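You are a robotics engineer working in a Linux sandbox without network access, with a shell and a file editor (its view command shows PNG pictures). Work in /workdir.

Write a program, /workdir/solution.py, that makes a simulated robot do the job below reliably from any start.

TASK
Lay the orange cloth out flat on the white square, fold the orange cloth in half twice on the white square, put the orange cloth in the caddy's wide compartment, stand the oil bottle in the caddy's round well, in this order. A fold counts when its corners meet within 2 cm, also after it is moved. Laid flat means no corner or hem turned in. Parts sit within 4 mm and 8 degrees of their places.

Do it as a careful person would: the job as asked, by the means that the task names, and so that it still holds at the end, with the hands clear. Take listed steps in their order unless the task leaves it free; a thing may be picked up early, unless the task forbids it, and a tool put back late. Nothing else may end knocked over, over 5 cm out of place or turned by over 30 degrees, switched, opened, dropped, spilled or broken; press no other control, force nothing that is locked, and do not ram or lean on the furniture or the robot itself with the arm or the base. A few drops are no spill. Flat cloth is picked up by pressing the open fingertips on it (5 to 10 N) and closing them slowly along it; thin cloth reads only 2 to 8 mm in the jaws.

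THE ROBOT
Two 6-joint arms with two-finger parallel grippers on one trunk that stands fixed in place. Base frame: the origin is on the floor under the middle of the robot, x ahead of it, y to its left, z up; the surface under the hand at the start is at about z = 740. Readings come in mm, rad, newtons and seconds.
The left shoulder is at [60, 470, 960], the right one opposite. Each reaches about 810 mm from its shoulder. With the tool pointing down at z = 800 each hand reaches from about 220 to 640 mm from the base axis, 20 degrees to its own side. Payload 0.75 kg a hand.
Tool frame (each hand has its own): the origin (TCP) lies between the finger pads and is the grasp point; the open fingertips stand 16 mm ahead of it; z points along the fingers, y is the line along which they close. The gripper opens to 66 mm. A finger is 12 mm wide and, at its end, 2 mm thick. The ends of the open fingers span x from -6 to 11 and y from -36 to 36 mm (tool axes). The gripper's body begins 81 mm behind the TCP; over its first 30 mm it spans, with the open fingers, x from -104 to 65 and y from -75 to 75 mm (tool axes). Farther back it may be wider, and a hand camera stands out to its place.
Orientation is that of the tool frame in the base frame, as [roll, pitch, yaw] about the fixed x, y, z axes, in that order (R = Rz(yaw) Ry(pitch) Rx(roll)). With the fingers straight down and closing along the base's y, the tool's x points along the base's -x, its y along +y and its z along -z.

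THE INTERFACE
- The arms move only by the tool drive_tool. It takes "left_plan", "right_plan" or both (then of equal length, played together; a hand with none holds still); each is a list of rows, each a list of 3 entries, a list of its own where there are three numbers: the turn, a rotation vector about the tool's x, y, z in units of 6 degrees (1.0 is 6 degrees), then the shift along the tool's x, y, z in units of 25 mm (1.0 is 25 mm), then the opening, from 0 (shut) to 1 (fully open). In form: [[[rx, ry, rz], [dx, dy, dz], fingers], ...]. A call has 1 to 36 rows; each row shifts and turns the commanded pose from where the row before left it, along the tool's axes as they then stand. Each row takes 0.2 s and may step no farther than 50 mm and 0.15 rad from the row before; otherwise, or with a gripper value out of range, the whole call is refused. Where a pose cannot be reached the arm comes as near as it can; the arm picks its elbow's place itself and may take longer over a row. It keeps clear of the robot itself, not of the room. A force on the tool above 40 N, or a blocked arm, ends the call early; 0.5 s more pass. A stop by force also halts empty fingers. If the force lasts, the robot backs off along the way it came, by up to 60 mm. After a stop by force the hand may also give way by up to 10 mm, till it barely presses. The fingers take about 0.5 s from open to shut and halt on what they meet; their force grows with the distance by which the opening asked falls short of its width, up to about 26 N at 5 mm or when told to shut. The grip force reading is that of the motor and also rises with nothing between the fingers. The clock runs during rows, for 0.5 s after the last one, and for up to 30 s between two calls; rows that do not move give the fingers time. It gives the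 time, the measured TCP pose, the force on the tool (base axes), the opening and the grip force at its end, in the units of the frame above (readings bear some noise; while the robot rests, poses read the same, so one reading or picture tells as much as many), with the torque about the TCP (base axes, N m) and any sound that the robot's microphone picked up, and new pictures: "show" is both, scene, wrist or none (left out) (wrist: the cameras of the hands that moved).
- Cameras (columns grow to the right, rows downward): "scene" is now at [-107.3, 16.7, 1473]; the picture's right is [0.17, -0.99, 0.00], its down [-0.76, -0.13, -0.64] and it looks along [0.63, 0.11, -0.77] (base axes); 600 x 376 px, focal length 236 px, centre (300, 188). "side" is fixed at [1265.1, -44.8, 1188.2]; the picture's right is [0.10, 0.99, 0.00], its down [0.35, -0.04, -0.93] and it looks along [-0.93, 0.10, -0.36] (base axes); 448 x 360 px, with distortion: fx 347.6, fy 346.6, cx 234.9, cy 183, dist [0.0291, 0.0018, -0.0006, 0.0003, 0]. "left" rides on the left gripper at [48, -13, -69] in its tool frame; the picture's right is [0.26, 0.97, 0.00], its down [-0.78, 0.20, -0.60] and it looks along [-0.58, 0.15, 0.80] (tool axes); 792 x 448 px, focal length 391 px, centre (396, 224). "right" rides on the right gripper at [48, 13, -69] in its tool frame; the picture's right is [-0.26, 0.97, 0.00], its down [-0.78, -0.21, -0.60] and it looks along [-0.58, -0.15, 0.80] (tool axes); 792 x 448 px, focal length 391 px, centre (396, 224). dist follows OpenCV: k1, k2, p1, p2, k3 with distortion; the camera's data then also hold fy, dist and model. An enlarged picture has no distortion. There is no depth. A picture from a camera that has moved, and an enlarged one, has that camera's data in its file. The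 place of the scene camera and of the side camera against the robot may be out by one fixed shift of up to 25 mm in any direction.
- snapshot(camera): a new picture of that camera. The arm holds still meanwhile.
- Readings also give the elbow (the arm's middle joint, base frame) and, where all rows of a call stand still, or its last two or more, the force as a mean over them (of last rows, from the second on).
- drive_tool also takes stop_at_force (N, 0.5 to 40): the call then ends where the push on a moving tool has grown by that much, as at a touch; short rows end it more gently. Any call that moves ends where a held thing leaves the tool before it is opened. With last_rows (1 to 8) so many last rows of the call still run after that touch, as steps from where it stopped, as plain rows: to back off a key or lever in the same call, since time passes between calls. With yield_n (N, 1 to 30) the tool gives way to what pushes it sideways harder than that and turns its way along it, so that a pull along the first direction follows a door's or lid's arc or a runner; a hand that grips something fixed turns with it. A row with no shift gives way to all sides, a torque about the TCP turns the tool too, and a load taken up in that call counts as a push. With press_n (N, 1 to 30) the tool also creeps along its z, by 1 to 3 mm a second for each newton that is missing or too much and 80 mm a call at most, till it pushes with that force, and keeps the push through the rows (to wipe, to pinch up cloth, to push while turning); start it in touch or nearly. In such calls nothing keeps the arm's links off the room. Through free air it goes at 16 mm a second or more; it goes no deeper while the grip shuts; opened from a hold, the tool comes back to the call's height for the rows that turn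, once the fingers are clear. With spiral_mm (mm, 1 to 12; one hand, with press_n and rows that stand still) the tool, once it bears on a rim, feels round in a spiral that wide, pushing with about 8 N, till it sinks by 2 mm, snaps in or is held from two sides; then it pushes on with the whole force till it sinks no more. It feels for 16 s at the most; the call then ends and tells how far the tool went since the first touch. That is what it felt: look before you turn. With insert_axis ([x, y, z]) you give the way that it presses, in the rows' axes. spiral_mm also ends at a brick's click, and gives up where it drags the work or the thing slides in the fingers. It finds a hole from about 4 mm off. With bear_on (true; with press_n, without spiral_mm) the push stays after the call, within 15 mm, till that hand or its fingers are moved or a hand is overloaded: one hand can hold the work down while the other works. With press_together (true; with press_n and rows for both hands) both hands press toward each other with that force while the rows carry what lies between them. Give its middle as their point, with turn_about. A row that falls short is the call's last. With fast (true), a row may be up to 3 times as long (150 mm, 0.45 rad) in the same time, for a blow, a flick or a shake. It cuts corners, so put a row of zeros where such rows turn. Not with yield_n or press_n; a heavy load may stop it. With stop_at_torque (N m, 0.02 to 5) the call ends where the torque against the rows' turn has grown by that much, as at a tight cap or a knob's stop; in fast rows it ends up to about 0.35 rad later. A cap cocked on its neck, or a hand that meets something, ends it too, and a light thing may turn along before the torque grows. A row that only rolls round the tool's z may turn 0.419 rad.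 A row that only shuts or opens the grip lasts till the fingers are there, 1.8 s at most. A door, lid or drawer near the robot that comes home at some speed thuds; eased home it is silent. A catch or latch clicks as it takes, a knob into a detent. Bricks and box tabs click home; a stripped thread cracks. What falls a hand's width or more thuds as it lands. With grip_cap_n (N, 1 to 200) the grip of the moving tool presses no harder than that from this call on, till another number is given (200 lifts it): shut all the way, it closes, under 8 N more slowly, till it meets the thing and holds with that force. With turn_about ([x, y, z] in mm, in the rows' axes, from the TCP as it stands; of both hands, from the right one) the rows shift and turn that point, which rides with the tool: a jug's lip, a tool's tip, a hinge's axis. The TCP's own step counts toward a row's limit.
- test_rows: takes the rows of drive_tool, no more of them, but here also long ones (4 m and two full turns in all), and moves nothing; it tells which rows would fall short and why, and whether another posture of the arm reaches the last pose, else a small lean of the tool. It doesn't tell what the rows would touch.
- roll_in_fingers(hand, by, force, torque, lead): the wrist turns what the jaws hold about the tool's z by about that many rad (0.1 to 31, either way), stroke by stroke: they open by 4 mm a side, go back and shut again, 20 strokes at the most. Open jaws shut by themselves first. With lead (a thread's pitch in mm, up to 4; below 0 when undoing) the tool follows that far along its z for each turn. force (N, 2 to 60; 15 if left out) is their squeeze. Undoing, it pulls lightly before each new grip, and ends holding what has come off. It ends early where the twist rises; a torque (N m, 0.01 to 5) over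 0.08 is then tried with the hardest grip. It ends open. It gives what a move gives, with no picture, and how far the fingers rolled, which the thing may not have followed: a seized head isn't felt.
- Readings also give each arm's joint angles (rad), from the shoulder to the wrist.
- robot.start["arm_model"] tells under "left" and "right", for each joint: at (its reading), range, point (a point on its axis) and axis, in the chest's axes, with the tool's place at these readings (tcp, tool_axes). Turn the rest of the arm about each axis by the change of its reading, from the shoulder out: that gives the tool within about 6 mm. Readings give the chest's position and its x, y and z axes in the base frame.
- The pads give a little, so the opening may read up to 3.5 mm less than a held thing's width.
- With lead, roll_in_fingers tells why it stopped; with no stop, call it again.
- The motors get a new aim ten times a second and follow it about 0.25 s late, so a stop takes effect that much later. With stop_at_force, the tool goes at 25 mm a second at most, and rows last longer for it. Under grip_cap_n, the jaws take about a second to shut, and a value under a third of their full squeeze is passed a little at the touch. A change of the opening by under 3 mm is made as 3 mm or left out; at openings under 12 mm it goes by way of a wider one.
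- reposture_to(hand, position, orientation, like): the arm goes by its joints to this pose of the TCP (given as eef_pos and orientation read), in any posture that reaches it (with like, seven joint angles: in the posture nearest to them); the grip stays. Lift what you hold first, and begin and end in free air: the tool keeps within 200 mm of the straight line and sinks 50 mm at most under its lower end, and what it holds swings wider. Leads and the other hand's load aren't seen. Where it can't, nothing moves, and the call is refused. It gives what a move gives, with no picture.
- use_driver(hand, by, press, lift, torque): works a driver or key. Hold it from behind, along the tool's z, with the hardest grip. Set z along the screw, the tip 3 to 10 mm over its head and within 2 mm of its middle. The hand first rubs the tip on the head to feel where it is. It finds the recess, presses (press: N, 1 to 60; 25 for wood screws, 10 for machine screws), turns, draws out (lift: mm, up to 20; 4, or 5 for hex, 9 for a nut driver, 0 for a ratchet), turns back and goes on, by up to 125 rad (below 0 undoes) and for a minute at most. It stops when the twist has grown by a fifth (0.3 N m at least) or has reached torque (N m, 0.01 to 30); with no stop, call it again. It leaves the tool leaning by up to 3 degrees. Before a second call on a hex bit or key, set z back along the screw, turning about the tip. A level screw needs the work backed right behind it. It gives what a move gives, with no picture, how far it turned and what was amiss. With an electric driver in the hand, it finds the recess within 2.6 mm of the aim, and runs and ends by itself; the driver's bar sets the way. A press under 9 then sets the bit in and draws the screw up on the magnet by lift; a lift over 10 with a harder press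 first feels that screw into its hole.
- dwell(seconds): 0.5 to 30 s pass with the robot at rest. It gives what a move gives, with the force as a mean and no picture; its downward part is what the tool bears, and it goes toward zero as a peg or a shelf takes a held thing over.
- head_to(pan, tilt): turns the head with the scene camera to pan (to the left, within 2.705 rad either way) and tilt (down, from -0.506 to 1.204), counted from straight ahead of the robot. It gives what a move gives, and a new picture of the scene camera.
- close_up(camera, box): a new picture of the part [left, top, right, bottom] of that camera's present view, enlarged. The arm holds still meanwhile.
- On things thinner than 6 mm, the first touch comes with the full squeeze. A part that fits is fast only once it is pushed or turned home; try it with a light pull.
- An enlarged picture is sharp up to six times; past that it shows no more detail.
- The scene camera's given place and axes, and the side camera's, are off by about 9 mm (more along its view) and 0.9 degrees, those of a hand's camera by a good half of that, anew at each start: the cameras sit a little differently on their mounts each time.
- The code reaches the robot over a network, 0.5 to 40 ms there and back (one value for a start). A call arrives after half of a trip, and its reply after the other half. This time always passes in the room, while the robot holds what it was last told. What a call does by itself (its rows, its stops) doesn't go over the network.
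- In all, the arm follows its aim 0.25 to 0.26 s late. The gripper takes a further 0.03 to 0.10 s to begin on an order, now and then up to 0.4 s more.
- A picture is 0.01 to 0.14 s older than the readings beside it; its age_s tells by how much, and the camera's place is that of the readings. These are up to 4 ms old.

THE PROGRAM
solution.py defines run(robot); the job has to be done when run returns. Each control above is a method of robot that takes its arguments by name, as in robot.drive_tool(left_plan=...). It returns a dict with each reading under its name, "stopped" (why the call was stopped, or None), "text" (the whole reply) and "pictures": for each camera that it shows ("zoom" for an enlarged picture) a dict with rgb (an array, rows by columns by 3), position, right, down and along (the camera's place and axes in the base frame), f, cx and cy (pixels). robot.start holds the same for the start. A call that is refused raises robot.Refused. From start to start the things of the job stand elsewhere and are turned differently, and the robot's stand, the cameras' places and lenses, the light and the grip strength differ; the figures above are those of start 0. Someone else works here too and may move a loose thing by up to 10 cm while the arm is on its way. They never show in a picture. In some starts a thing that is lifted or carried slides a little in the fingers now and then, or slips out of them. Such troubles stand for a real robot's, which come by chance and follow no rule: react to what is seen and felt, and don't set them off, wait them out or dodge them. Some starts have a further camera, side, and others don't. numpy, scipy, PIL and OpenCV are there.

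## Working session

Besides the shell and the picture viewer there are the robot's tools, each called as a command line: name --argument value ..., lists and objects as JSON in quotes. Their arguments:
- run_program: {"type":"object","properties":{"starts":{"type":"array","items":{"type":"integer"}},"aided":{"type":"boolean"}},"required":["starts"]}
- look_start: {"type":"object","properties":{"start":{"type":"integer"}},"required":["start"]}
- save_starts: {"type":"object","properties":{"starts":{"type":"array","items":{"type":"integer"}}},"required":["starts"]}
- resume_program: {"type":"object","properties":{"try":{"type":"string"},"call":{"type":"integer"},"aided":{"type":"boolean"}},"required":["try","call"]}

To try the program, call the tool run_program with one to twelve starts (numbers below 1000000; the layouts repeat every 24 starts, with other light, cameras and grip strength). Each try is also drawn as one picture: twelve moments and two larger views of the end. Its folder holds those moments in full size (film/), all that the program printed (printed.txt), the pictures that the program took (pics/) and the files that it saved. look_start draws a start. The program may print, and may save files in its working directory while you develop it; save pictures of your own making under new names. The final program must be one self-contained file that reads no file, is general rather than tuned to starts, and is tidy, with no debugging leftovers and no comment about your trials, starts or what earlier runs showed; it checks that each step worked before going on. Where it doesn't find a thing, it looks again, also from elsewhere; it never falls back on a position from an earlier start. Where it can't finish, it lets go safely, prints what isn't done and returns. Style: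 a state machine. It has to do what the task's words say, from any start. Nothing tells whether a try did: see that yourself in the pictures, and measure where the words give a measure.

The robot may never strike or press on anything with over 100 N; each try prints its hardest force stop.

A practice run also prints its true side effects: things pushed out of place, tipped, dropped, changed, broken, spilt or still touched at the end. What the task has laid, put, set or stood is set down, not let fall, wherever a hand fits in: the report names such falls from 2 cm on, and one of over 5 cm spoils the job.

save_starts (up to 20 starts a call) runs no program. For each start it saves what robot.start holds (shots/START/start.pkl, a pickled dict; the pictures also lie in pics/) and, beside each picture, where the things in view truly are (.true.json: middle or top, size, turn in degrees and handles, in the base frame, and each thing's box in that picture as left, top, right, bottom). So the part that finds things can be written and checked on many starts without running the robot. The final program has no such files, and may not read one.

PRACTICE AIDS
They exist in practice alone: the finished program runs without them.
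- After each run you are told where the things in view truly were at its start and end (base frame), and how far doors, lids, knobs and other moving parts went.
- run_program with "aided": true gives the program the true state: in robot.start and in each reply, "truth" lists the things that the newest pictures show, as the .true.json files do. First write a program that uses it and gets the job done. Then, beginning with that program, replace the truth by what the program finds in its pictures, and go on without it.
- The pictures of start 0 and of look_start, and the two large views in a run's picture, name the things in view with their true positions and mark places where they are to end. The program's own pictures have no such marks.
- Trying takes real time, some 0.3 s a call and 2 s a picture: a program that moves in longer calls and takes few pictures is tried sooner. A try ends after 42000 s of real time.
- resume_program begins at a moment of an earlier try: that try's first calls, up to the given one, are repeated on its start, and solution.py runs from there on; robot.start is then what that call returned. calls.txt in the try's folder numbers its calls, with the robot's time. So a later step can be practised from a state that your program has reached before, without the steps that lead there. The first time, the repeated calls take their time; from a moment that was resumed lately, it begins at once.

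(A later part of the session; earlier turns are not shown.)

```bash
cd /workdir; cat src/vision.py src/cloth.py
```

```text
# ---------------------------------------------------------------- pictures

class View:
    """A picture with the place and axes of its camera."""

    def __init__(self, picture):
        self.rgb = np.asarray(picture["rgb"], np.float32)
        self.position = np.array(picture["position"], float)
        u, _, vt = np.linalg.svd(np.column_stack([picture[k] for k in ("right", "down", "along")]))
        self.axes = u @ vt
        self.f = float(picture["f"])
        self.centre = np.array([picture["cx"], picture["cy"]], float) - 0.5
        self.size = np.array(self.rgb.shape[1::-1])

    def placed(self, position, axes):
        other = copy.copy(self)
        other.position, other.axes = position, axes
        return other

    def project(self, points):
        local = (np.asarray(points, float) - self.position) @ self.axes
        return self.centre + self.f * local[..., :2] / np.maximum(local[..., 2:], 1.0)

    def rays(self, pixels):
        flat = (np.asarray(pixels, float) - self.centre) / self.f
        return np.concatenate([flat, np.ones_like(flat[..., :1])], -1) @ self.axes.T

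    def on_plane(self, pixels, z):
        rays = self.rays(pixels)
        return self.position[:2] + rays[..., :2] * (z - self.position[2]) / np.minimum(rays[..., 2:], -1e-3)

    def inside(self, pixels, margin=0):
        return np.all((pixels >= margin) & (pixels <= self.size - 1 - margin), -1)

    def clear_of_stand(self, pixels):
        return self.on_plane(pixels, STAND_TOP)[..., 0] > STAND_FRONT

    def region(self, corners):
        """The pixels that a flat convex outline covers."""
        corners = np.asarray(corners, float)
        rim = np.concatenate([np.linspace(a, b, 20) for a, b in zip(corners, np.roll(corners, -1, 0))])
        rim = rim[(rim - self.position) @ self.axes[:, 2] > 20]
        mask = np.zeros(self.rgb.shape[:2], np.uint8)
        if len(rim) > 2:
            cv2.fillConvexPoly(mask, cv2.convexHull(np.round(self.project(rim)).astype(np.int32)), 1)
        return mask > 0


def sample(image, pixels):
    pixels = np.asarray(pixels, float)
    return ndimage.map_coordinates(image, [pixels[..., 1], pixels[..., 0]], order=1, mode="nearest")


def warmth(rgb):
    return (rgb[..., 0] - rgb[..., 2]) / (rgb[..., 0] + rgb[..., 2] + 6.0)


def square_rim(view, middle, slack=90.0, z=TABLE):
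    """Pixels on the border between the white square and the wood."""
    rgb = cv2.GaussianBlur(view.rgb, (0, 0), 1.0)
    warm, blue = warmth(rgb), rgb[..., 2]
    core = view.region(raised(rectangle(middle, SQUARE - 120), z))
    if core.sum() < 200:
        return np.zeros((0, 2))
    level = np.percentile(blue[core], 85)
    white = np.median(warm[core & (blue > 0.8 * level)])
    around = view.region(raised(rectangle(middle, SQUARE + 250), z)) & (warm > white + 0.05) & (blue > 0.3 * level)
    if around.sum() < 200:
        return np.zeros((0, 2))
    wood = np.median(warm[around])
    pale = (warm < (white + wood) / 2) & (blue > 0.45 * level)
    labels, count = ndimage.label(cv2.morphologyEx(pale.astype(np.uint8), cv2.MORPH_OPEN, np.ones((5, 5))))
    mask = labels == 1 + np.argmax(np.bincount(labels[core], minlength=count + 2)[1:])
    outlines, _ = cv2.findContours(mask.astype(np.uint8), cv2.RETR_EXTERNAL, cv2.CHAIN_APPROX_NONE)
    if not outlines:
        return np.zeros((0, 2))
    pixels = max(outlines, key=len)[::4, 0].astype(float)
    near_rim = np.abs(np.abs(view.on_plane(pixels, z) - middle[:2]).max(1) - SQUARE / 2) < slack
    pixels = pixels[view.inside(pixels, 8) & near_rim & view.clear_of_stand(pixels)]
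    soft = cv2.GaussianBlur(mask.astype(np.float32), (0, 0), 3.0)
    outward = -np.stack([sample(np.gradient(soft, axis=a), pixels) for a in (1, 0)], -1)
    outward /= np.linalg.norm(outward, axis=1, keepdims=True) + 1e-9
    steps = np.linspace(-4, 4, 33)
    profile = sample(blue, pixels[:, None] + steps[:, None] * outward[:, None])
    share = (profile - profile[:, -1:]) / np.maximum(profile[:, :1] - profile[:, -1:], 1.0)
    edge = pixels + outward * (np.clip(share, 0, 1).mean(1, keepdims=True) - 0.5) * 8.25
    beyond = sample(warm, pixels + 6 * outward)
    good = (np.abs(beyond - wood) < 0.6 * (wood - white)) & (profile[:, -1] > 0.3 * profile[:, 0])
    return edge[good & (profile[:, -1] < 0.92 * profile[:, 0])]


def rim_misfit(view, pixels, middle, yaw, z=TABLE):
    """How many pixels each rim point lies off the nearest side of the square."""
    local = turned(view.on_plane(pixels, z) - middle[:2], -yaw)
    side = np.argmax(np.stack([-local[:, 1], local[:, 0], local[:, 1], -local[:, 0]]), 0)
    corners = raised(rectangle(middle, SQUARE, yaw), z) - view.position
    normals = np.cross(corners, np.roll(corners, -1, 0))
    normals /= np.linalg.norm((normals @ view.axes)[:, :2], axis=1, keepdims=True)
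    return view.f * np.sum(view.rays(pixels) * normals[side], 1)


def rough_square(view):
    """The middle of the square from its far and side edges (the robot may hide the near one), or None."""
    step = 5.0
    grid = np.stack(np.meshgrid(np.arange(150, 950, step), np.arange(-500, 500, step), indexing="ij"), -1)
    pixels = view.project(raised(grid, TABLE))
    blue = np.log(sample(view.rgb[..., 2], pixels) + 10)
    half, contrasts = SQUARE / 2 / step, []
    for size, outward in (((4, 56), (1, 0)), ((56, 4), (0, 1)), ((56, 4), (0, -1))):
        band = ndimage.uniform_filter(blue, size, mode="nearest")
        inner, outer = (ndimage.shift(band, -np.multiply(outward, half + d), order=0, mode="nearest") for d in (-3, 3))
        contrasts.append(np.minimum(inner - outer, 0.8))
    score = np.min(contrasts, 0) + 0.2 * np.mean(contrasts, 0)
    best = np.unravel_index(np.argmax(score), score.shape)
    return grid[best] if np.min(contrasts, 0)[best] > 0.06 else None


def finger_corners(views):
    """The pixels of the open fingertips' top corners, from what stays dark in all of a hand's pictures."""
    grey = np.max([view.rgb.mean(2) for view in views], 0)
    rows, columns = np.indices(grey.shape)
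    corners = []
    for expected in views[0].project(FINGER_CORNERS):
        window = np.hypot(columns - expected[0], rows - expected[1]) < 85
        dark = window & (grey < 0.45 * np.percentile(grey[window], 80))
        labels, count = ndimage.label(cv2.morphologyEx(dark.astype(np.uint8), cv2.MORPH_OPEN, np.ones((3, 3))))
        if not count:
            return None
        pixels = np.argwhere(labels == 1 + np.argmax(np.bincount(labels.ravel())[1:]))[:, ::-1]
        height = pixels @ unit((0.5 * np.sign(views[0].centre[0] - expected[0]), -1))
        corners.append(pixels[height > height.max() - 1.5].mean(0))
        if norm(corners[-1] - expected) > 75:
            return None
    return np.array(corners)


def robust_fit(misfit, spread, start=None, scales=(20.0, 3.0, 0.7)):
    """Least squares that shrugs off stray points; spread is how far each unknown is expected to stray."""
    x = np.zeros(len(spread)) if start is None else start
    for scale in scales:
        def residuals(x):
            off = misfit(x)
            return np.concatenate([np.sign(off) * scale * np.sqrt(np.log1p((off / scale) ** 2)), x / spread])
        x = optimize.least_squares(residuals, x, x_scale=spread, method="lm", max_nfev=25 * len(x), ftol=1e-4).x
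    return x


class Eyes:
    """Takes pictures and gives them the true places of their cameras."""

    CAMERA_SPREAD = np.array([12.0, 12.0, 16.0, 0.015, 0.015, 0.015])
    ARM_SPREAD = np.array([0.02, 0.008, 0.008, 0.06, 0.03, 0.05, 5.0, 5.0, 5.0, 0.01, 0.01, 0.01])

    def __init__(self, robot, arms):
        self.robot, self.arms = robot, arms
        self.whole = None
        self.mount = {hand: np.zeros(6) for hand in HANDS}

    def turn_head(self, pan, tilt):
        self.arms.last = self.robot.head_to(pan=pan, tilt=tilt)
        self.whole = View(self.arms.last["pictures"]["scene"])

    def scene(self, points):
        """A close-up of the scene camera that takes in these points."""
        pixels = self.whole.project(points)
        low = np.clip(np.floor(pixels.min(0)), 0, self.whole.size - 20)
        high = np.clip(np.ceil(pixels.max(0)), low + 20, self.whole.size)
        reply = self.robot.close_up(camera="scene", box=[int(v) for v in (*low, *high)])
        return View(reply["pictures"]["zoom"]).placed(self.whole.position, self.whole.axes)

    def raw_wrist(self, hand):
        """The hand's picture of the last call, with the camera's place in the tool frame and the read pose."""
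        view = View(self.arms.last["pictures"][hand])
        tip, axes = self.arms.reading(hand)
        local = view.placed(axes.T @ (view.position - tip), axes.T @ view.axes)
        return local, (tip, axes), joint_lines(hand, tip, axes)

    @staticmethod
    def mounted(local, mount):
        return local.placed(local.position + mount[:3], spin(mount[3:]) @ local.axes)

    def true_wrist(self, shot, errors):
        local, pose, lines = shot
        local = self.mounted(local, errors[6:])
        tip, axes = displaced(lines, errors[:6], *pose)
        return local.placed(tip + axes @ local.position, axes @ local.axes)

    def wrist(self, hand):
        return self.true_wrist(self.raw_wrist(hand), np.concatenate([self.arms.offsets[hand], self.mount[hand]]))

    def calibrate(self, middle, scene, shots):
        """Fits the square's place, the joints' offsets and the cameras' mounts to the square's rim.

        Gives the square's middle and yaw, or None if the pictures don't agree.
        """
        fingers = {hand: finger_corners([shot[0] for shot in shots[hand]]) for hand in HANDS}
        spread = np.concatenate([[100.0, 100.0, 0.1], self.CAMERA_SPREAD, self.ARM_SPREAD, self.ARM_SPREAD])

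        def unpack(x):
            errors = dict(zip(HANDS, (x[9:21], x[21:33])))
            views = [scene.placed(scene.position + x[3:6], spin(x[6:9]) @ scene.axes)]
            views += [self.true_wrist(shot, errors[hand]) for hand in HANDS for shot in shots[hand]]
            return middle + x[:2], x[2], errors, views

        def misfit(x):
            centre, yaw, errors, views = unpack(x)
            parts = [rim_misfit(view, rim, centre, yaw) * (2.0 if view is views[0] else 0.4)
                     for view, rim in zip(views, rims)]
            for hand in HANDS:
                if fingers[hand] is not None:
                    seen = self.mounted(shots[hand][0][0], errors[hand][6:]).project(FINGER_CORNERS)
                    parts.append(np.repeat((seen - fingers[hand]).ravel() * 0.15, 16))
            return np.concatenate(parts)

        x = np.zeros(len(spread))
        for slack, scales in ((90.0, (20.0, 3.0)), (25.0, (3.0, 0.7))):
            centre, _, _, views = unpack(x)
            rims = [square_rim(view, centre, slack) for view in views]
            x = robust_fit(misfit, spread, x, scales)
        centre, yaw, errors, views = unpack(x)
        fits = [len(rim) > 40 and np.median(np.abs(rim_misfit(view, rim, centre, yaw))) < 2.0
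                for view, rim in zip(views, rims)]
        good = [sum(fits[1:1 + len(shots["left"])]), sum(fits[1 + len(shots["left"]):])]
        if not fits[0] or min(good) < 3:
            return None
        self.whole = self.whole.placed(views[0].position, views[0].axes)
        for hand in HANDS:
            self.arms.offsets[hand], self.mount[hand] = errors[hand][:6], errors[hand][6:]
        return centre, yaw


# ---------------------------------------------------------------- the cloth's outline

class Outline:
    """The cloth's silhouette on the table, counter-clockwise in steps of 2 mm, with its tips."""

    STEP = 2.0

    def __init__(self, points):
        if np.sum(cross2(points, np.roll(points, -1, 0))) < 0:
            points = points[::-1]
        closed = np.vstack([points, points[:1]])
        run = np.concatenate([[0], np.cumsum(np.linalg.norm(np.diff(closed, axis=0), axis=1))])
        marks = np.arange(0, run[-1], self.STEP)
        self.points = np.column_stack([np.interp(marks, run, closed[:, k]) for k in (0, 1)])
        self.contour = self.points.astype(np.float32)
        moments = cv2.moments(self.contour)
        self.area = moments["m00"]
        self.middle = np.array([moments["m10"], moments["m01"]]) / max(self.area, 1.0)
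        self.tips = self.find_tips()

    def depth(self, point):
        """How far inside the outline a point lies."""
        return cv2.pointPolygonTest(self.contour, (float(point[0]), float(point[1])), True)

    def edge_from(self, index, way):
        """A point on the edge that leaves this place, the edge's direction and how far it runs straight."""
        ahead = self.points[(index + way * np.arange(min(170, len(self.points) // 2))) % len(self.points)]
        run = 10
        while run < len(ahead) - 1:
            chord = unit(ahead[run + 1] - ahead[2])
            if np.abs(cross2(ahead[2:run + 1] - ahead[2], chord)).max() > 2.5 + 0.02 * run:
                break
            run += 1
        part = ahead[3:int(np.clip(0.7 * run, 10, 25))]
        direction = np.linalg.svd(part - part.mean(0))[2][0]
        return part.mean(0), direction * np.sign(direction @ (part[-1] - part[0])), run * self.STEP

    def find_tips(self):
        if len(self.points) < 60:
            return []
        before, after = self.points - np.roll(self.points, 8, 0), np.roll(self.points, -8, 0) - self.points
        bend = np.arctan2(cross2(before, after), np.sum(before * after, 1))
        bend = ndimage.gaussian_filter1d(bend, 1.0, mode="wrap")
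        tips = []
        for index in np.flatnonzero((bend == ndimage.maximum_filter1d(bend, 13, mode="wrap")) & (bend > 0.4)):
            (p, a, run_a), (q, b, run_b) = self.edge_from(index, 1), self.edge_from(index, -1)
            angle = np.arctan2(cross2(a, b), a @ b) % (2 * np.pi)
            place = self.points[index]
            if 0.3 < angle < 2.6:
                meeting = p + a * cross2(q - p, b) / cross2(a, b)
                place = place + (meeting - place) * min(1.0, 4.0 / (norm(meeting - place) + 1e-9))
                tips.append(Tip(place, turned(a, angle / 2), angle, (run_a, run_b), norm(meeting - self.points[index])))
        return tips

    def farthest(self, scores):
        """The tip at the point with the highest score, or a blunt stand-in for one."""
        place = self.points[np.argmax(scores)]
        near = [tip for tip in self.tips if norm(tip.place - place) < 14]
        return max(near, key=lambda tip: tip.cornerness) if near else Tip(place, unit(self.middle - place), 2.4, (0, 0), 10.0)

    def four_tips(self):
        """The tips in the corners of the enclosing rectangle, counter-clockwise."""
        corners = cv2.boxPoints(cv2.minAreaRect(self.contour))
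        yaw = bearing(corners[1] - corners[0])
        return [self.farthest(self.points @ heading(yaw + (k + 0.5) * np.pi / 2)) for k in range(4)]

    def box(self):
        """The corners of the rectangle that fits the outline's four sides, counter-clockwise."""
        corners = cv2.boxPoints(cv2.minAreaRect(self.contour)).astype(float)
        yaw = wrapped(bearing(corners[1] - corners[0]), np.pi / 2)
        local = turned(self.points, -yaw)
        low, high = local.min(0), local.max(0)
        for axis in (0, 1):
            low[axis] = np.median(local[local[:, axis] < low[axis] + 10, axis])
            high[axis] = np.median(local[local[:, axis] > high[axis] - 10, axis])
        return rectangle(turned((low + high) / 2, yaw), high - low, yaw)


class Tip:
    """A convex bend of the outline."""

    def __init__(self, place, inward, angle, runs, bluntness):
        self.place, self.inward, self.angle, self.runs = place, inward, angle, runs
        # Where a fold crosses a hem the outline is obtuse, so a sharper tip is likely one of the cloth's corners.
        self.cornerness = float(np.interp(np.degrees(angle), [20, 45, 80, 96, 110], [0.5, 0.75, 1.0, 1.0, 0.05])
                                * np.interp(min(runs), [20, 45], [0.6, 1.0])
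                                * np.interp(bluntness * np.sin(angle / 2), [3, 10], [1.0, 0.5]))


def orange_outline(view, square, z=TABLE + 1.5, left_limit=SQUARE / 2 + 28):
    """The largest orange patch on the table to the right of the caddy, or None."""
    rgb = cv2.GaussianBlur(view.rgb, (0, 0), 0.7)
    pixels = np.stack(np.indices(rgb.shape[:2])[::-1], -1)
    offset = view.on_plane(pixels, z) - square
    table = (offset[..., 0] > -TABLE_FRONT - 12) & (offset[..., 0] < 380) & (offset[..., 1] > -TABLE_RIGHT - 5) & (offset[..., 1] < left_limit)
    logs = np.log(rgb + 6)
    red, yellow, light = logs[..., 0] - logs[..., 1], logs[..., 0] - logs[..., 2], logs[..., 0]
    from_square = np.abs(offset).max(-1) - SQUARE / 2
    bare = table & (from_square > 10) & view.clear_of_stand(pixels)
    if bare.sum() < 500:
        return None
    bare &= np.abs(yellow - np.percentile(yellow[bare], 35)) < 0.12
    red, yellow, light = (value - np.median(value[bare]) for value in (red, yellow, light))
    orange = np.maximum(red / 0.075, yellow / 0.26)
    core = table & (orange > 1.3) & (light > -0.3)
    if core.sum() < 100:
        return None
    shadow = np.interp(-light, [0.15, 0.5, 1.0], [0.0, 1.8, 4.0])
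    level = np.median(orange[core])
    mask = table & (orange > np.where(from_square < -2, 0.12 * level - 0.3 + 0.5 * shadow, min(1.0, 0.38 * level) + shadow))
    mask = cv2.morphologyEx(mask.astype(np.uint8), cv2.MORPH_CLOSE, np.ones((3, 3)))
    labels, count = ndimage.label(cv2.morphologyEx(mask, cv2.MORPH_OPEN, np.ones((2, 2)), anchor=(0, 0)))
    if not count:
        return None
    patch = labels == 1 + np.argmax(np.bincount(labels[core], minlength=count + 1)[1:])
    patch = (ndimage.binary_dilation(patch, iterations=2) & (mask > 0)).astype(np.uint8)
    patch = cv2.morphologyEx(patch, cv2.MORPH_CLOSE, cv2.getStructuringElement(cv2.MORPH_ELLIPSE, (13, 13)))
    contour = max(cv2.findContours(patch, cv2.RETR_EXTERNAL, cv2.CHAIN_APPROX_NONE)[0], key=len)
    points = view.on_plane(ndimage.gaussian_filter1d(contour[:, 0].astype(float), 1.0, axis=0, mode="wrap"), z)
    if len(points) < 60:
        return None
    outline = Outline(points)
    return outline if outline.area > 0.08 * CLOTH ** 2 else None
```

```bash
cd /workdir; cat src/things.py src/job.py
```

```text
# ---------------------------------------------------------------- the caddy and the bottle

def arc(radius, z, middle, width, count=16):
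    angles = middle + np.linspace(-width / 2, width / 2, count, endpoint=width < 6)
    return raised(radius * heading(angles).T, z)


def edge_contrast(view, image, edge, places, gap):
    """For each place, how much higher the image is inside each point of edge(gap) than outside it."""
    inner, outer = (sample(image, view.project(raised(places, 0.0)[..., None, :] + edge(d))) for d in (-gap, gap))
    return inner - outer


def best_place(score, around, reach):
    """The place within reach where score(places, gap) peaks, searched ever finer, and its score."""
    peak = 0.0
    for step, gap in ((2.5, 3.0), (0.7, 1.6), (0.2, 0.9)):
        marks = np.arange(-reach, reach + step / 2, step)
        places = around + np.stack(np.meshgrid(marks, marks), -1).reshape(-1, 2)
        scores = score(places, gap)
        around, reach, peak = places[np.argmax(scores)], 2 * step, max(peak, scores.max())
    return around, peak


def find_well(view, around, reach):
    """The middle of the well's rim: a round hole, darker than the wood all round it."""
    rgb = cv2.GaussianBlur(view.rgb, (0, 0), 0.8)
    dark = -np.log(rgb[..., 1] + 10)

    def score(places, gap):
        contrast = edge_contrast(view, dark, lambda d: arc(WELL / 2 + d, CADDY_TOP, 0.0, 2 * np.pi, 24), places, gap)
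        return np.clip(contrast, -0.5, 0.5).mean(1) if gap > 2 else np.clip(contrast, -0.5, 0.9).mean(1)

    place, peak = best_place(score, around, reach)
    return place if peak > 0.33 else None


def caddy_yaw(view, well):
    """The heading from the compartment to the well, from the compartment's rim."""
    light = np.log(cv2.GaussianBlur(view.rgb[..., 1], (0, 0), 0.8) + 10)
    along = np.linspace(-0.45, 0.45, 30)

    def contrast(yaw):
        total = 0.0
        for middle, outward in (((COMPARTMENT[0] / 2, 0), (1, 0)), ((0, COMPARTMENT[1] / 2), (0, 1)),
                                ((0, -COMPARTMENT[1] / 2), (0, -1))):
            edge = np.add(middle, along[:, None] * turned(outward, np.pi / 2) * COMPARTMENT) - [WELL_TO_COMPARTMENT, 0]
            inner, outer = (sample(light, view.project(raised(well + turned(edge + d * np.array(outward), yaw), CADDY_TOP)))
                            for d in (-2.5, 2.5))
            total += np.clip(outer - inner, -0.3, 0.3).mean()
        return total

    yaws = np.arange(-0.8, 0.8, 0.01)
    return float(yaws[np.argmax(ndimage.uniform_filter1d([contrast(yaw) for yaw in yaws], 3))])


def find_bottle(view, around, reach, foot=TABLE, with_body=True):
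    """Where the bottle stands, from the outlines of its grey cap and its brown body."""
    rgb = cv2.GaussianBlur(view.rgb, (0, 0), 0.8)
    colour = rgb[..., 0] - rgb[..., 2]
    grey = np.interp(colour / max(np.percentile(colour, 75), 10.0), [0.15, 0.6], [1.0, 0.0])
    brown = np.interp(warmth(rgb), [0.35, 0.6], [0.0, 1.0])
    away = bearing(around - view.position[:2])

    def cap(d):
        return np.vstack([arc(CAP / 2 + d, foot + BOTTLE_HEIGHT, away, np.pi),
                          arc(CAP / 2 + d, foot + BOTTLE_HEIGHT - CAP_HEIGHT, away + np.pi, np.pi)])

    def body(d):
        return np.vstack([arc(BOTTLE / 2 + d, foot + height, away, np.pi, 2) for height in (4, 10, 16, 22, 28, 80)])

    def score(places, gap):
        fit = edge_contrast(view, grey, cap, places, gap).mean(1)
        return np.sqrt(np.maximum(fit, 0) * np.maximum(edge_contrast(view, brown, body, places, gap).mean(1), 0)) if with_body else fit

    place, peak = best_place(score, around, reach)
    return place if peak > 0.45 else None


# ---------------------------------------------------------------- handling cloth

class Pinch:
    """Where a hand is to pinch: the outer finger's spot, the way from it to the inner finger, and the opening."""

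    def __init__(self, hand, outer, inward, opening=44.0, floor=TABLE):
        self.hand, self.opening, self.floor = hand, opening, floor
        self.middle = outer + unit(inward) * opening / 2
        self.shift, self.roll, self.press = 1.0, 0.0, 5.0
        outward = heading(radial(hand, self.middle))
        utmost = self.middle + outward * (12.0 + max(0.0, outward @ unit(inward)) * opening / 2)
        self.stance = level_attitude(hand, raised(utmost, floor), bearing(inward) + np.pi / 2)
        if self.middle[0] < 245.0 + 0.1 * abs(self.middle[1] - SHOULDER[hand][1]) - 30:
            self.stance = None
        if self.stance:
            self.yaw, self.tilt = self.stance
            self.axes = attitude(self.yaw, self.tilt)
            self.line = self.axes[:2, 1] * np.sign(self.axes[:2, 1] @ inward)
            self.askew = float(np.arccos(np.clip(self.line @ unit(inward), -1, 1)))

    @classmethod
    def at_tip(cls, hand, tip, inset=5.0, opening=44.0):
        """Across a tip, along its middle line."""
        return cls(hand, tip.place + inset * tip.inward, tip.inward, opening)

    def touch(self):
        """The tool's tip when the fingers touch down."""
        pad = min(9.0, 2.5 + 20 * self.tilt)
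        return raised(self.middle - pad * self.axes[:2, 0], self.floor + 0.5 + 9.0 * np.sin(self.tilt))

    def hold(self):
        """The spot where the cloth leaves the shut jaws."""
        return self.middle + self.line * self.opening / 2


class Handler:
    """The hands' moves with the cloth."""

    def __init__(self, arms):
        self.arms = arms

    def touch_down(self, spots, press):
        """From just above, brings each tip to its spot and aims so much deeper. Gives the aims."""
        arms = self.arms
        aims = {}
        for hand, spot in spots.items():
            lag = np.clip(arms.aim(hand)[0] - arms.pose(hand)[0], -12, 12)
            aims[hand] = spot + lag - press[hand] * arms.aim(hand)[1][2, 2] ** 2 * UP
        arms.move({hand: [(aims[hand],)] for hand in aims}, speed=45)
        return aims

    def pinch(self, pinches, rows=6):
        """Presses the open fingertips on the cloth and shuts them. True if every hand then holds some."""
        arms = self.arms
        touch = {p.hand: p.touch() for p in pinches}
        axes = {p.hand: spin(p.roll * np.cross(UP, raised(p.line, 0))) @ p.axes for p in pinches}
        arms.move({p.hand: [(touch[p.hand] + 100 * UP, axes[p.hand], p.opening), (touch[p.hand] + 12 * UP,)] for p in pinches})
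        down = self.touch_down(touch, {p.hand: p.press for p in pinches})
        self.note('down', touch, True)
        arms.play({p.hand: [(down[p.hand] + raised(p.line, 0) * p.shift * (p.opening - width) / 2, axes[p.hand], width)
                            for width in (*np.linspace(p.opening, 13.0, rows + 1)[1:], 0.0, 0.0)] for p in pinches})
        self.note('shut', touch, True)
        return self.holding(touch)

    def holding(self, hands):
        return all(self.arms.width(hand) > 0.25 for hand in hands)

    def release(self, hands, opening=34.0):
        arms = self.arms
        arms.move({hand: [(None, None, opening), (None,), (arms.aim(hand)[0] + 50 * UP,)] for hand in hands}, speed=120)

    @staticmethod
    def trail(length, travel, slack=20.0):
        """(distance, height) of a hand that lays hanging cloth down: level at first, so that its end trails."""
        return [(0.0, length + slack), (travel - length + 15 + slack, length - 25 - slack), (travel - 25, 18.0), (travel, 6.0)]

    def lay_kite(self, start, end):
        """Hangs the cloth from the right hand and draws it out on the table."""
        tip, _ = self.arms.aim("right")
        path = [(tip + 100 * UP,), (raised((tip[:2] + start) / 2, TABLE + 380), attitude())]
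        self.arms.move({"right": path + [(raised(start, TABLE + 445), attitude())]})
        self.arms.move({"right": [(raised(start + gone * unit(end - start), TABLE + height), attitude())
                                  for gone, height in self.trail(392.0, norm(end - start), 32.0)]}, speed=200)

    def spread(self, start, span, length):
        """Lifts the cloth by both hands and stretches it along y, over start."""
        arms = self.arms
        tips = {hand: arms.pose(hand)[0][:2] for hand in HANDS}
        middle, line = (tips["left"] + tips["right"]) / 2, tips["left"] - tips["right"]
        slack = max(min(norm(line), span) - 25.0, min(norm(line), 200.0))
        paths = {}
        for hand in HANDS:
            yaw = wrapped(bearing(arms.aim(hand)[1][:2, 1]) - np.pi / 2)
            paths[hand] = [(raised(middle + SIDE[hand] * slack / 2 * unit(line), TABLE + 50),)]
            for share, width in ((0.33, slack), (0.66, slack), (1.0, slack), (1.0, span)):
                across = heading(bearing(line) + share * wrapped(np.pi / 2 - bearing(line)))
                place = middle + share * (start - middle) + SIDE[hand] * width / 2 * across
                paths[hand].append((raised(place, TABLE + 50 + min(1.0, 1.3 * share) * (length - 15)),
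                                    attitude((1 - share) * yaw)))
        arms.move(paths)

    def lay_sheet(self, start, end, span, length):
        way = unit(end - start)
        self.arms.move({hand: [(raised(start + gone * way + [0, SIDE[hand] * span / 2], TABLE + height), attitude())
                               for gone, height in self.trail(length, norm(end - start))]
                        for hand in HANDS}, speed=200)


# ---------------------------------------------------------------- the job

class Job:
    def __init__(self, robot):
        self.robot = robot
        self.arms = Arms(robot)
        self.eyes = Eyes(robot, self.arms)
        self.handler = Handler(self.arms)
        self.square, self.square_yaw = None, 0.0
        self.cloth = None
        self.just_held = []
        self.random = np.random.default_rng(0)

    # ------------------------------------------------------------ moving about and looking

    def park(self, hands=HANDS, wide=True):
        """Lifts the hands and takes them to the sides, out of the scene camera's way."""
        paths = {}
        for hand in hands:
            tip, axes = self.arms.aim(hand)
            place = np.array([340.0, 470.0 * SIDE[hand], 1010.0])
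            if not wide:
                place = np.array([np.clip(tip[0], 330.0, 520.0), self.square[1] + 235.0 * SIDE[hand], 900.0])
                place[1] = SIDE[hand] * max(SIDE[hand] * place[1], 190.0)
            if norm(tip - place) > 30:
                paths[hand] = [(raised(tip, max(tip[2], 860.0)), axes), (place, attitude(), 44.0)]
        if paths:
            self.arms.move(paths, speed=240)

    def calibrate(self):
        self.park()
        self.eyes.turn_head(0.0, 0.85)
        middle = rough_square(self.eyes.scene(raised(rectangle(np.array([520.0, 20.0]), (680, 800)), TABLE)))
        if middle is None:
            return False
        scene = self.eyes.scene(raised(rectangle(middle, SQUARE + 130), TABLE))
        shots = {hand: [] for hand in HANDS}
        for around, distance, height in ((1.6, 370, 260), (2.4, 270, 330), (1.4, 250, 280), (1.8, 220, 180)):
            paths = {}
            for hand in HANDS:
                tip = raised(middle + distance * heading(SIDE[hand] * around), TABLE + height)
                tip[0] = np.clip(tip[0], 290.0, 560.0)
                toward = middle - tip[:2]
                paths[hand] = [(tip, attitude(bearing(toward), np.arctan2(norm(toward), height) - 0.42), FULL_OPEN)]
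            self.arms.move(paths, speed=240)
            self.arms.rest(HANDS, show="wrist")
            for hand in HANDS:
                shots[hand].append(self.eyes.raw_wrist(hand))
        result = self.eyes.calibrate(middle, scene, shots)
        if result:
            self.square, self.square_yaw = result
        return bool(result)

    def see_cloth(self):
        zone = rectangle(self.square + [0, -170], (680, 820))
        outline = orange_outline(self.eyes.scene(raised(zone, TABLE)), self.square)
        if outline is not None:
            low, high = outline.points.min(0), outline.points.max(0)
            zone = rectangle((low + high) / 2, np.maximum(high - low + 70, (200, 460)))
            self.view = self.eyes.scene(raised(zone, TABLE))
            outline = orange_outline(self.view, self.square) or outline
        self.cloth = outline
        return outline

    def on_table(self, pinch):
        offset = pinch.middle - self.square
        return bool(pinch.stance) and offset[0] > 18 - TABLE_FRONT and offset[1] > 18 - TABLE_RIGHT

    def lay_lane(self, away):
        """Where the middle between the hands starts and ends when they lay the open cloth down."""
        x, y = self.square
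        if away:
            end = np.clip(x + 150, 630.0, 715.0)
            return np.array([max(end - 400, 260.0, x - TABLE_FRONT + 20), y]), np.array([end, y])
        end = max(np.clip(x - 150, 270.0, 335.0), x - TABLE_FRONT + 45)
        return np.array([min(end + 400, 690.0), y]), np.array([end, y])

    # ------------------------------------------------------------ states that lay the cloth flat

    def survey(self):
        cloth = self.see_cloth()
        if cloth.area > 0.7 * CLOTH ** 2:
            return self.take_hem
        return self.take_tip

    def take_tip(self):
        """The right hand takes the likeliest corner and draws the cloth out by it."""
        self.park()
        cloth = self.see_cloth()
        choices = [((0.15 + tip.cornerness) * norm(tip.place - cloth.middle) * self.random.uniform(0.8, 1.0),
                    Pinch.at_tip("right", tip)) for tip in cloth.tips]
        choices.append((0.0, Pinch("right", cloth.middle, heading(np.pi / 2))))
        choices = [(value * (1 - 0.6 * pinch.tilt), pinch) for value, pinch in choices if self.on_table(pinch)]
        if not self.handler.pinch([max(choices, key=lambda choice: choice[0])[1]]):
            self.handler.release(["right"])
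            return self.take_tip
        start = np.array([max(335.0, self.square[0] - 225), min(self.square[1] + 160, 175.0)])
        self.handler.lay_kite(start, start + 540 * heading(-1.36))
        return self.take_tail

    def take_tail(self):
        """The left hand takes the hem near the far end; stretched between the hands, the cloth hangs as a triangle."""
        cloth = self.see_cloth()
        anchor = self.arms.pose("right")[0][:2]
        reaches = np.linalg.norm(cloth.points - anchor, axis=1)
        choices = []
        if self.handler.holding(["right"]) and reaches.max() > 320 and reaches.min() < 60:
            for way in (1, -1):
                before, spot, after = cloth.points[(np.argmax(reaches) + way * 42 + np.array([-8, 0, 8])) % len(reaches)]
                inward = turned(unit(after - before), np.pi / 2)
                pinch = Pinch("left", spot + 3 * inward, inward)
                if self.on_table(pinch):
                    choices.append((cloth.depth(spot + 45 * inward) - 30 * pinch.tilt + self.random.uniform(0, 15), pinch))
        if not choices:
            self.handler.release(["right"])
            return self.take_tip
        pinch = max(choices, key=lambda choice: choice[0])[1]
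        if not self.handler.pinch([pinch]):
            self.handler.release(["left"])
            self.park(["left"], wide=False)
            return self.take_tail
        span = norm(pinch.hold() - anchor)
        start = np.array([max(280.0, self.square[0] - 270), min(self.square[1] + 130, 175.0) - span / 2])
        self.handler.spread(start, span, 245.0)
        self.handler.lay_sheet(start, start + [340, 0], span, 240.0)
        self.handler.release(["left"])
        return self.take_apex

    def take_apex(self):
        """The triangle's apex is a neighbour of the held corner; by these two the cloth hangs open."""
        self.park(["left"], wide=False)
        cloth = self.see_cloth()
        anchor = self.arms.pose("right")[0][:2]
        apex = cloth.farthest(cloth.points @ heading(np.pi + 0.25))
        pinch = Pinch.at_tip("left", apex)
        if not (self.handler.holding(["right"]) and self.on_table(pinch) and 215 < norm(apex.place - anchor) < 320):
            self.handler.release(["right"])
            return self.take_tip
        if not self.handler.pinch([pinch]):
            self.handler.release(["left"])
            return self.take_apex
        return self.lay_open(norm(pinch.hold() - anchor), self.square[0] < 480)

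    def hem_choices(self):
        tips = self.cloth.four_tips()
        choices = []
        for pair in zip(tips, tips[1:] + tips[:1]):
            left, right = sorted(pair, key=lambda tip: -tip.place[1])
            line = left.place - right.place
            pinches = [Pinch.at_tip("left", left), Pinch.at_tip("right", right)]
            if all(map(self.on_table, pinches)) and 210 < norm(line) < 340 and unit(line)[1] > 0.3:
                again = sum(norm(tip.place - spot) < 70 for tip in pair for spot in self.just_held)
                value = sum(tip.cornerness for tip in pair) - 0.5 * again - 0.5 * sum(p.tilt for p in pinches)
                choices.append((value + unit(line)[1] + self.random.uniform(0, 0.3), left, right, pinches))
        return sorted(choices, key=lambda choice: -choice[0])

    def take_hem(self):
        """Both hands take two corners of the roughly spread cloth and lay it anew."""
        choices = self.hem_choices()
        if not choices:
            return self.take_tip
        _, left, right, pinches = choices[0]
        if not self.handler.pinch(pinches):
            self.handler.release(HANDS)
            self.park(wide=False)
            return self.survey
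        away = cross2(left.place - right.place, self.cloth.middle - right.place) > 0
        return self.lay_open(norm(pinches[0].hold() - pinches[1].hold()), away)

    def lay_open(self, span, away):
        start, end = self.lay_lane(away)
        self.handler.spread(start, span, 280.0)
        self.handler.lay_sheet(start, end, span, 275.0)
        self.just_held = [self.arms.pose(hand)[0][:2] for hand in HANDS]
        self.handler.release(HANDS)
        self.park(wide=False)
        return self.survey
```

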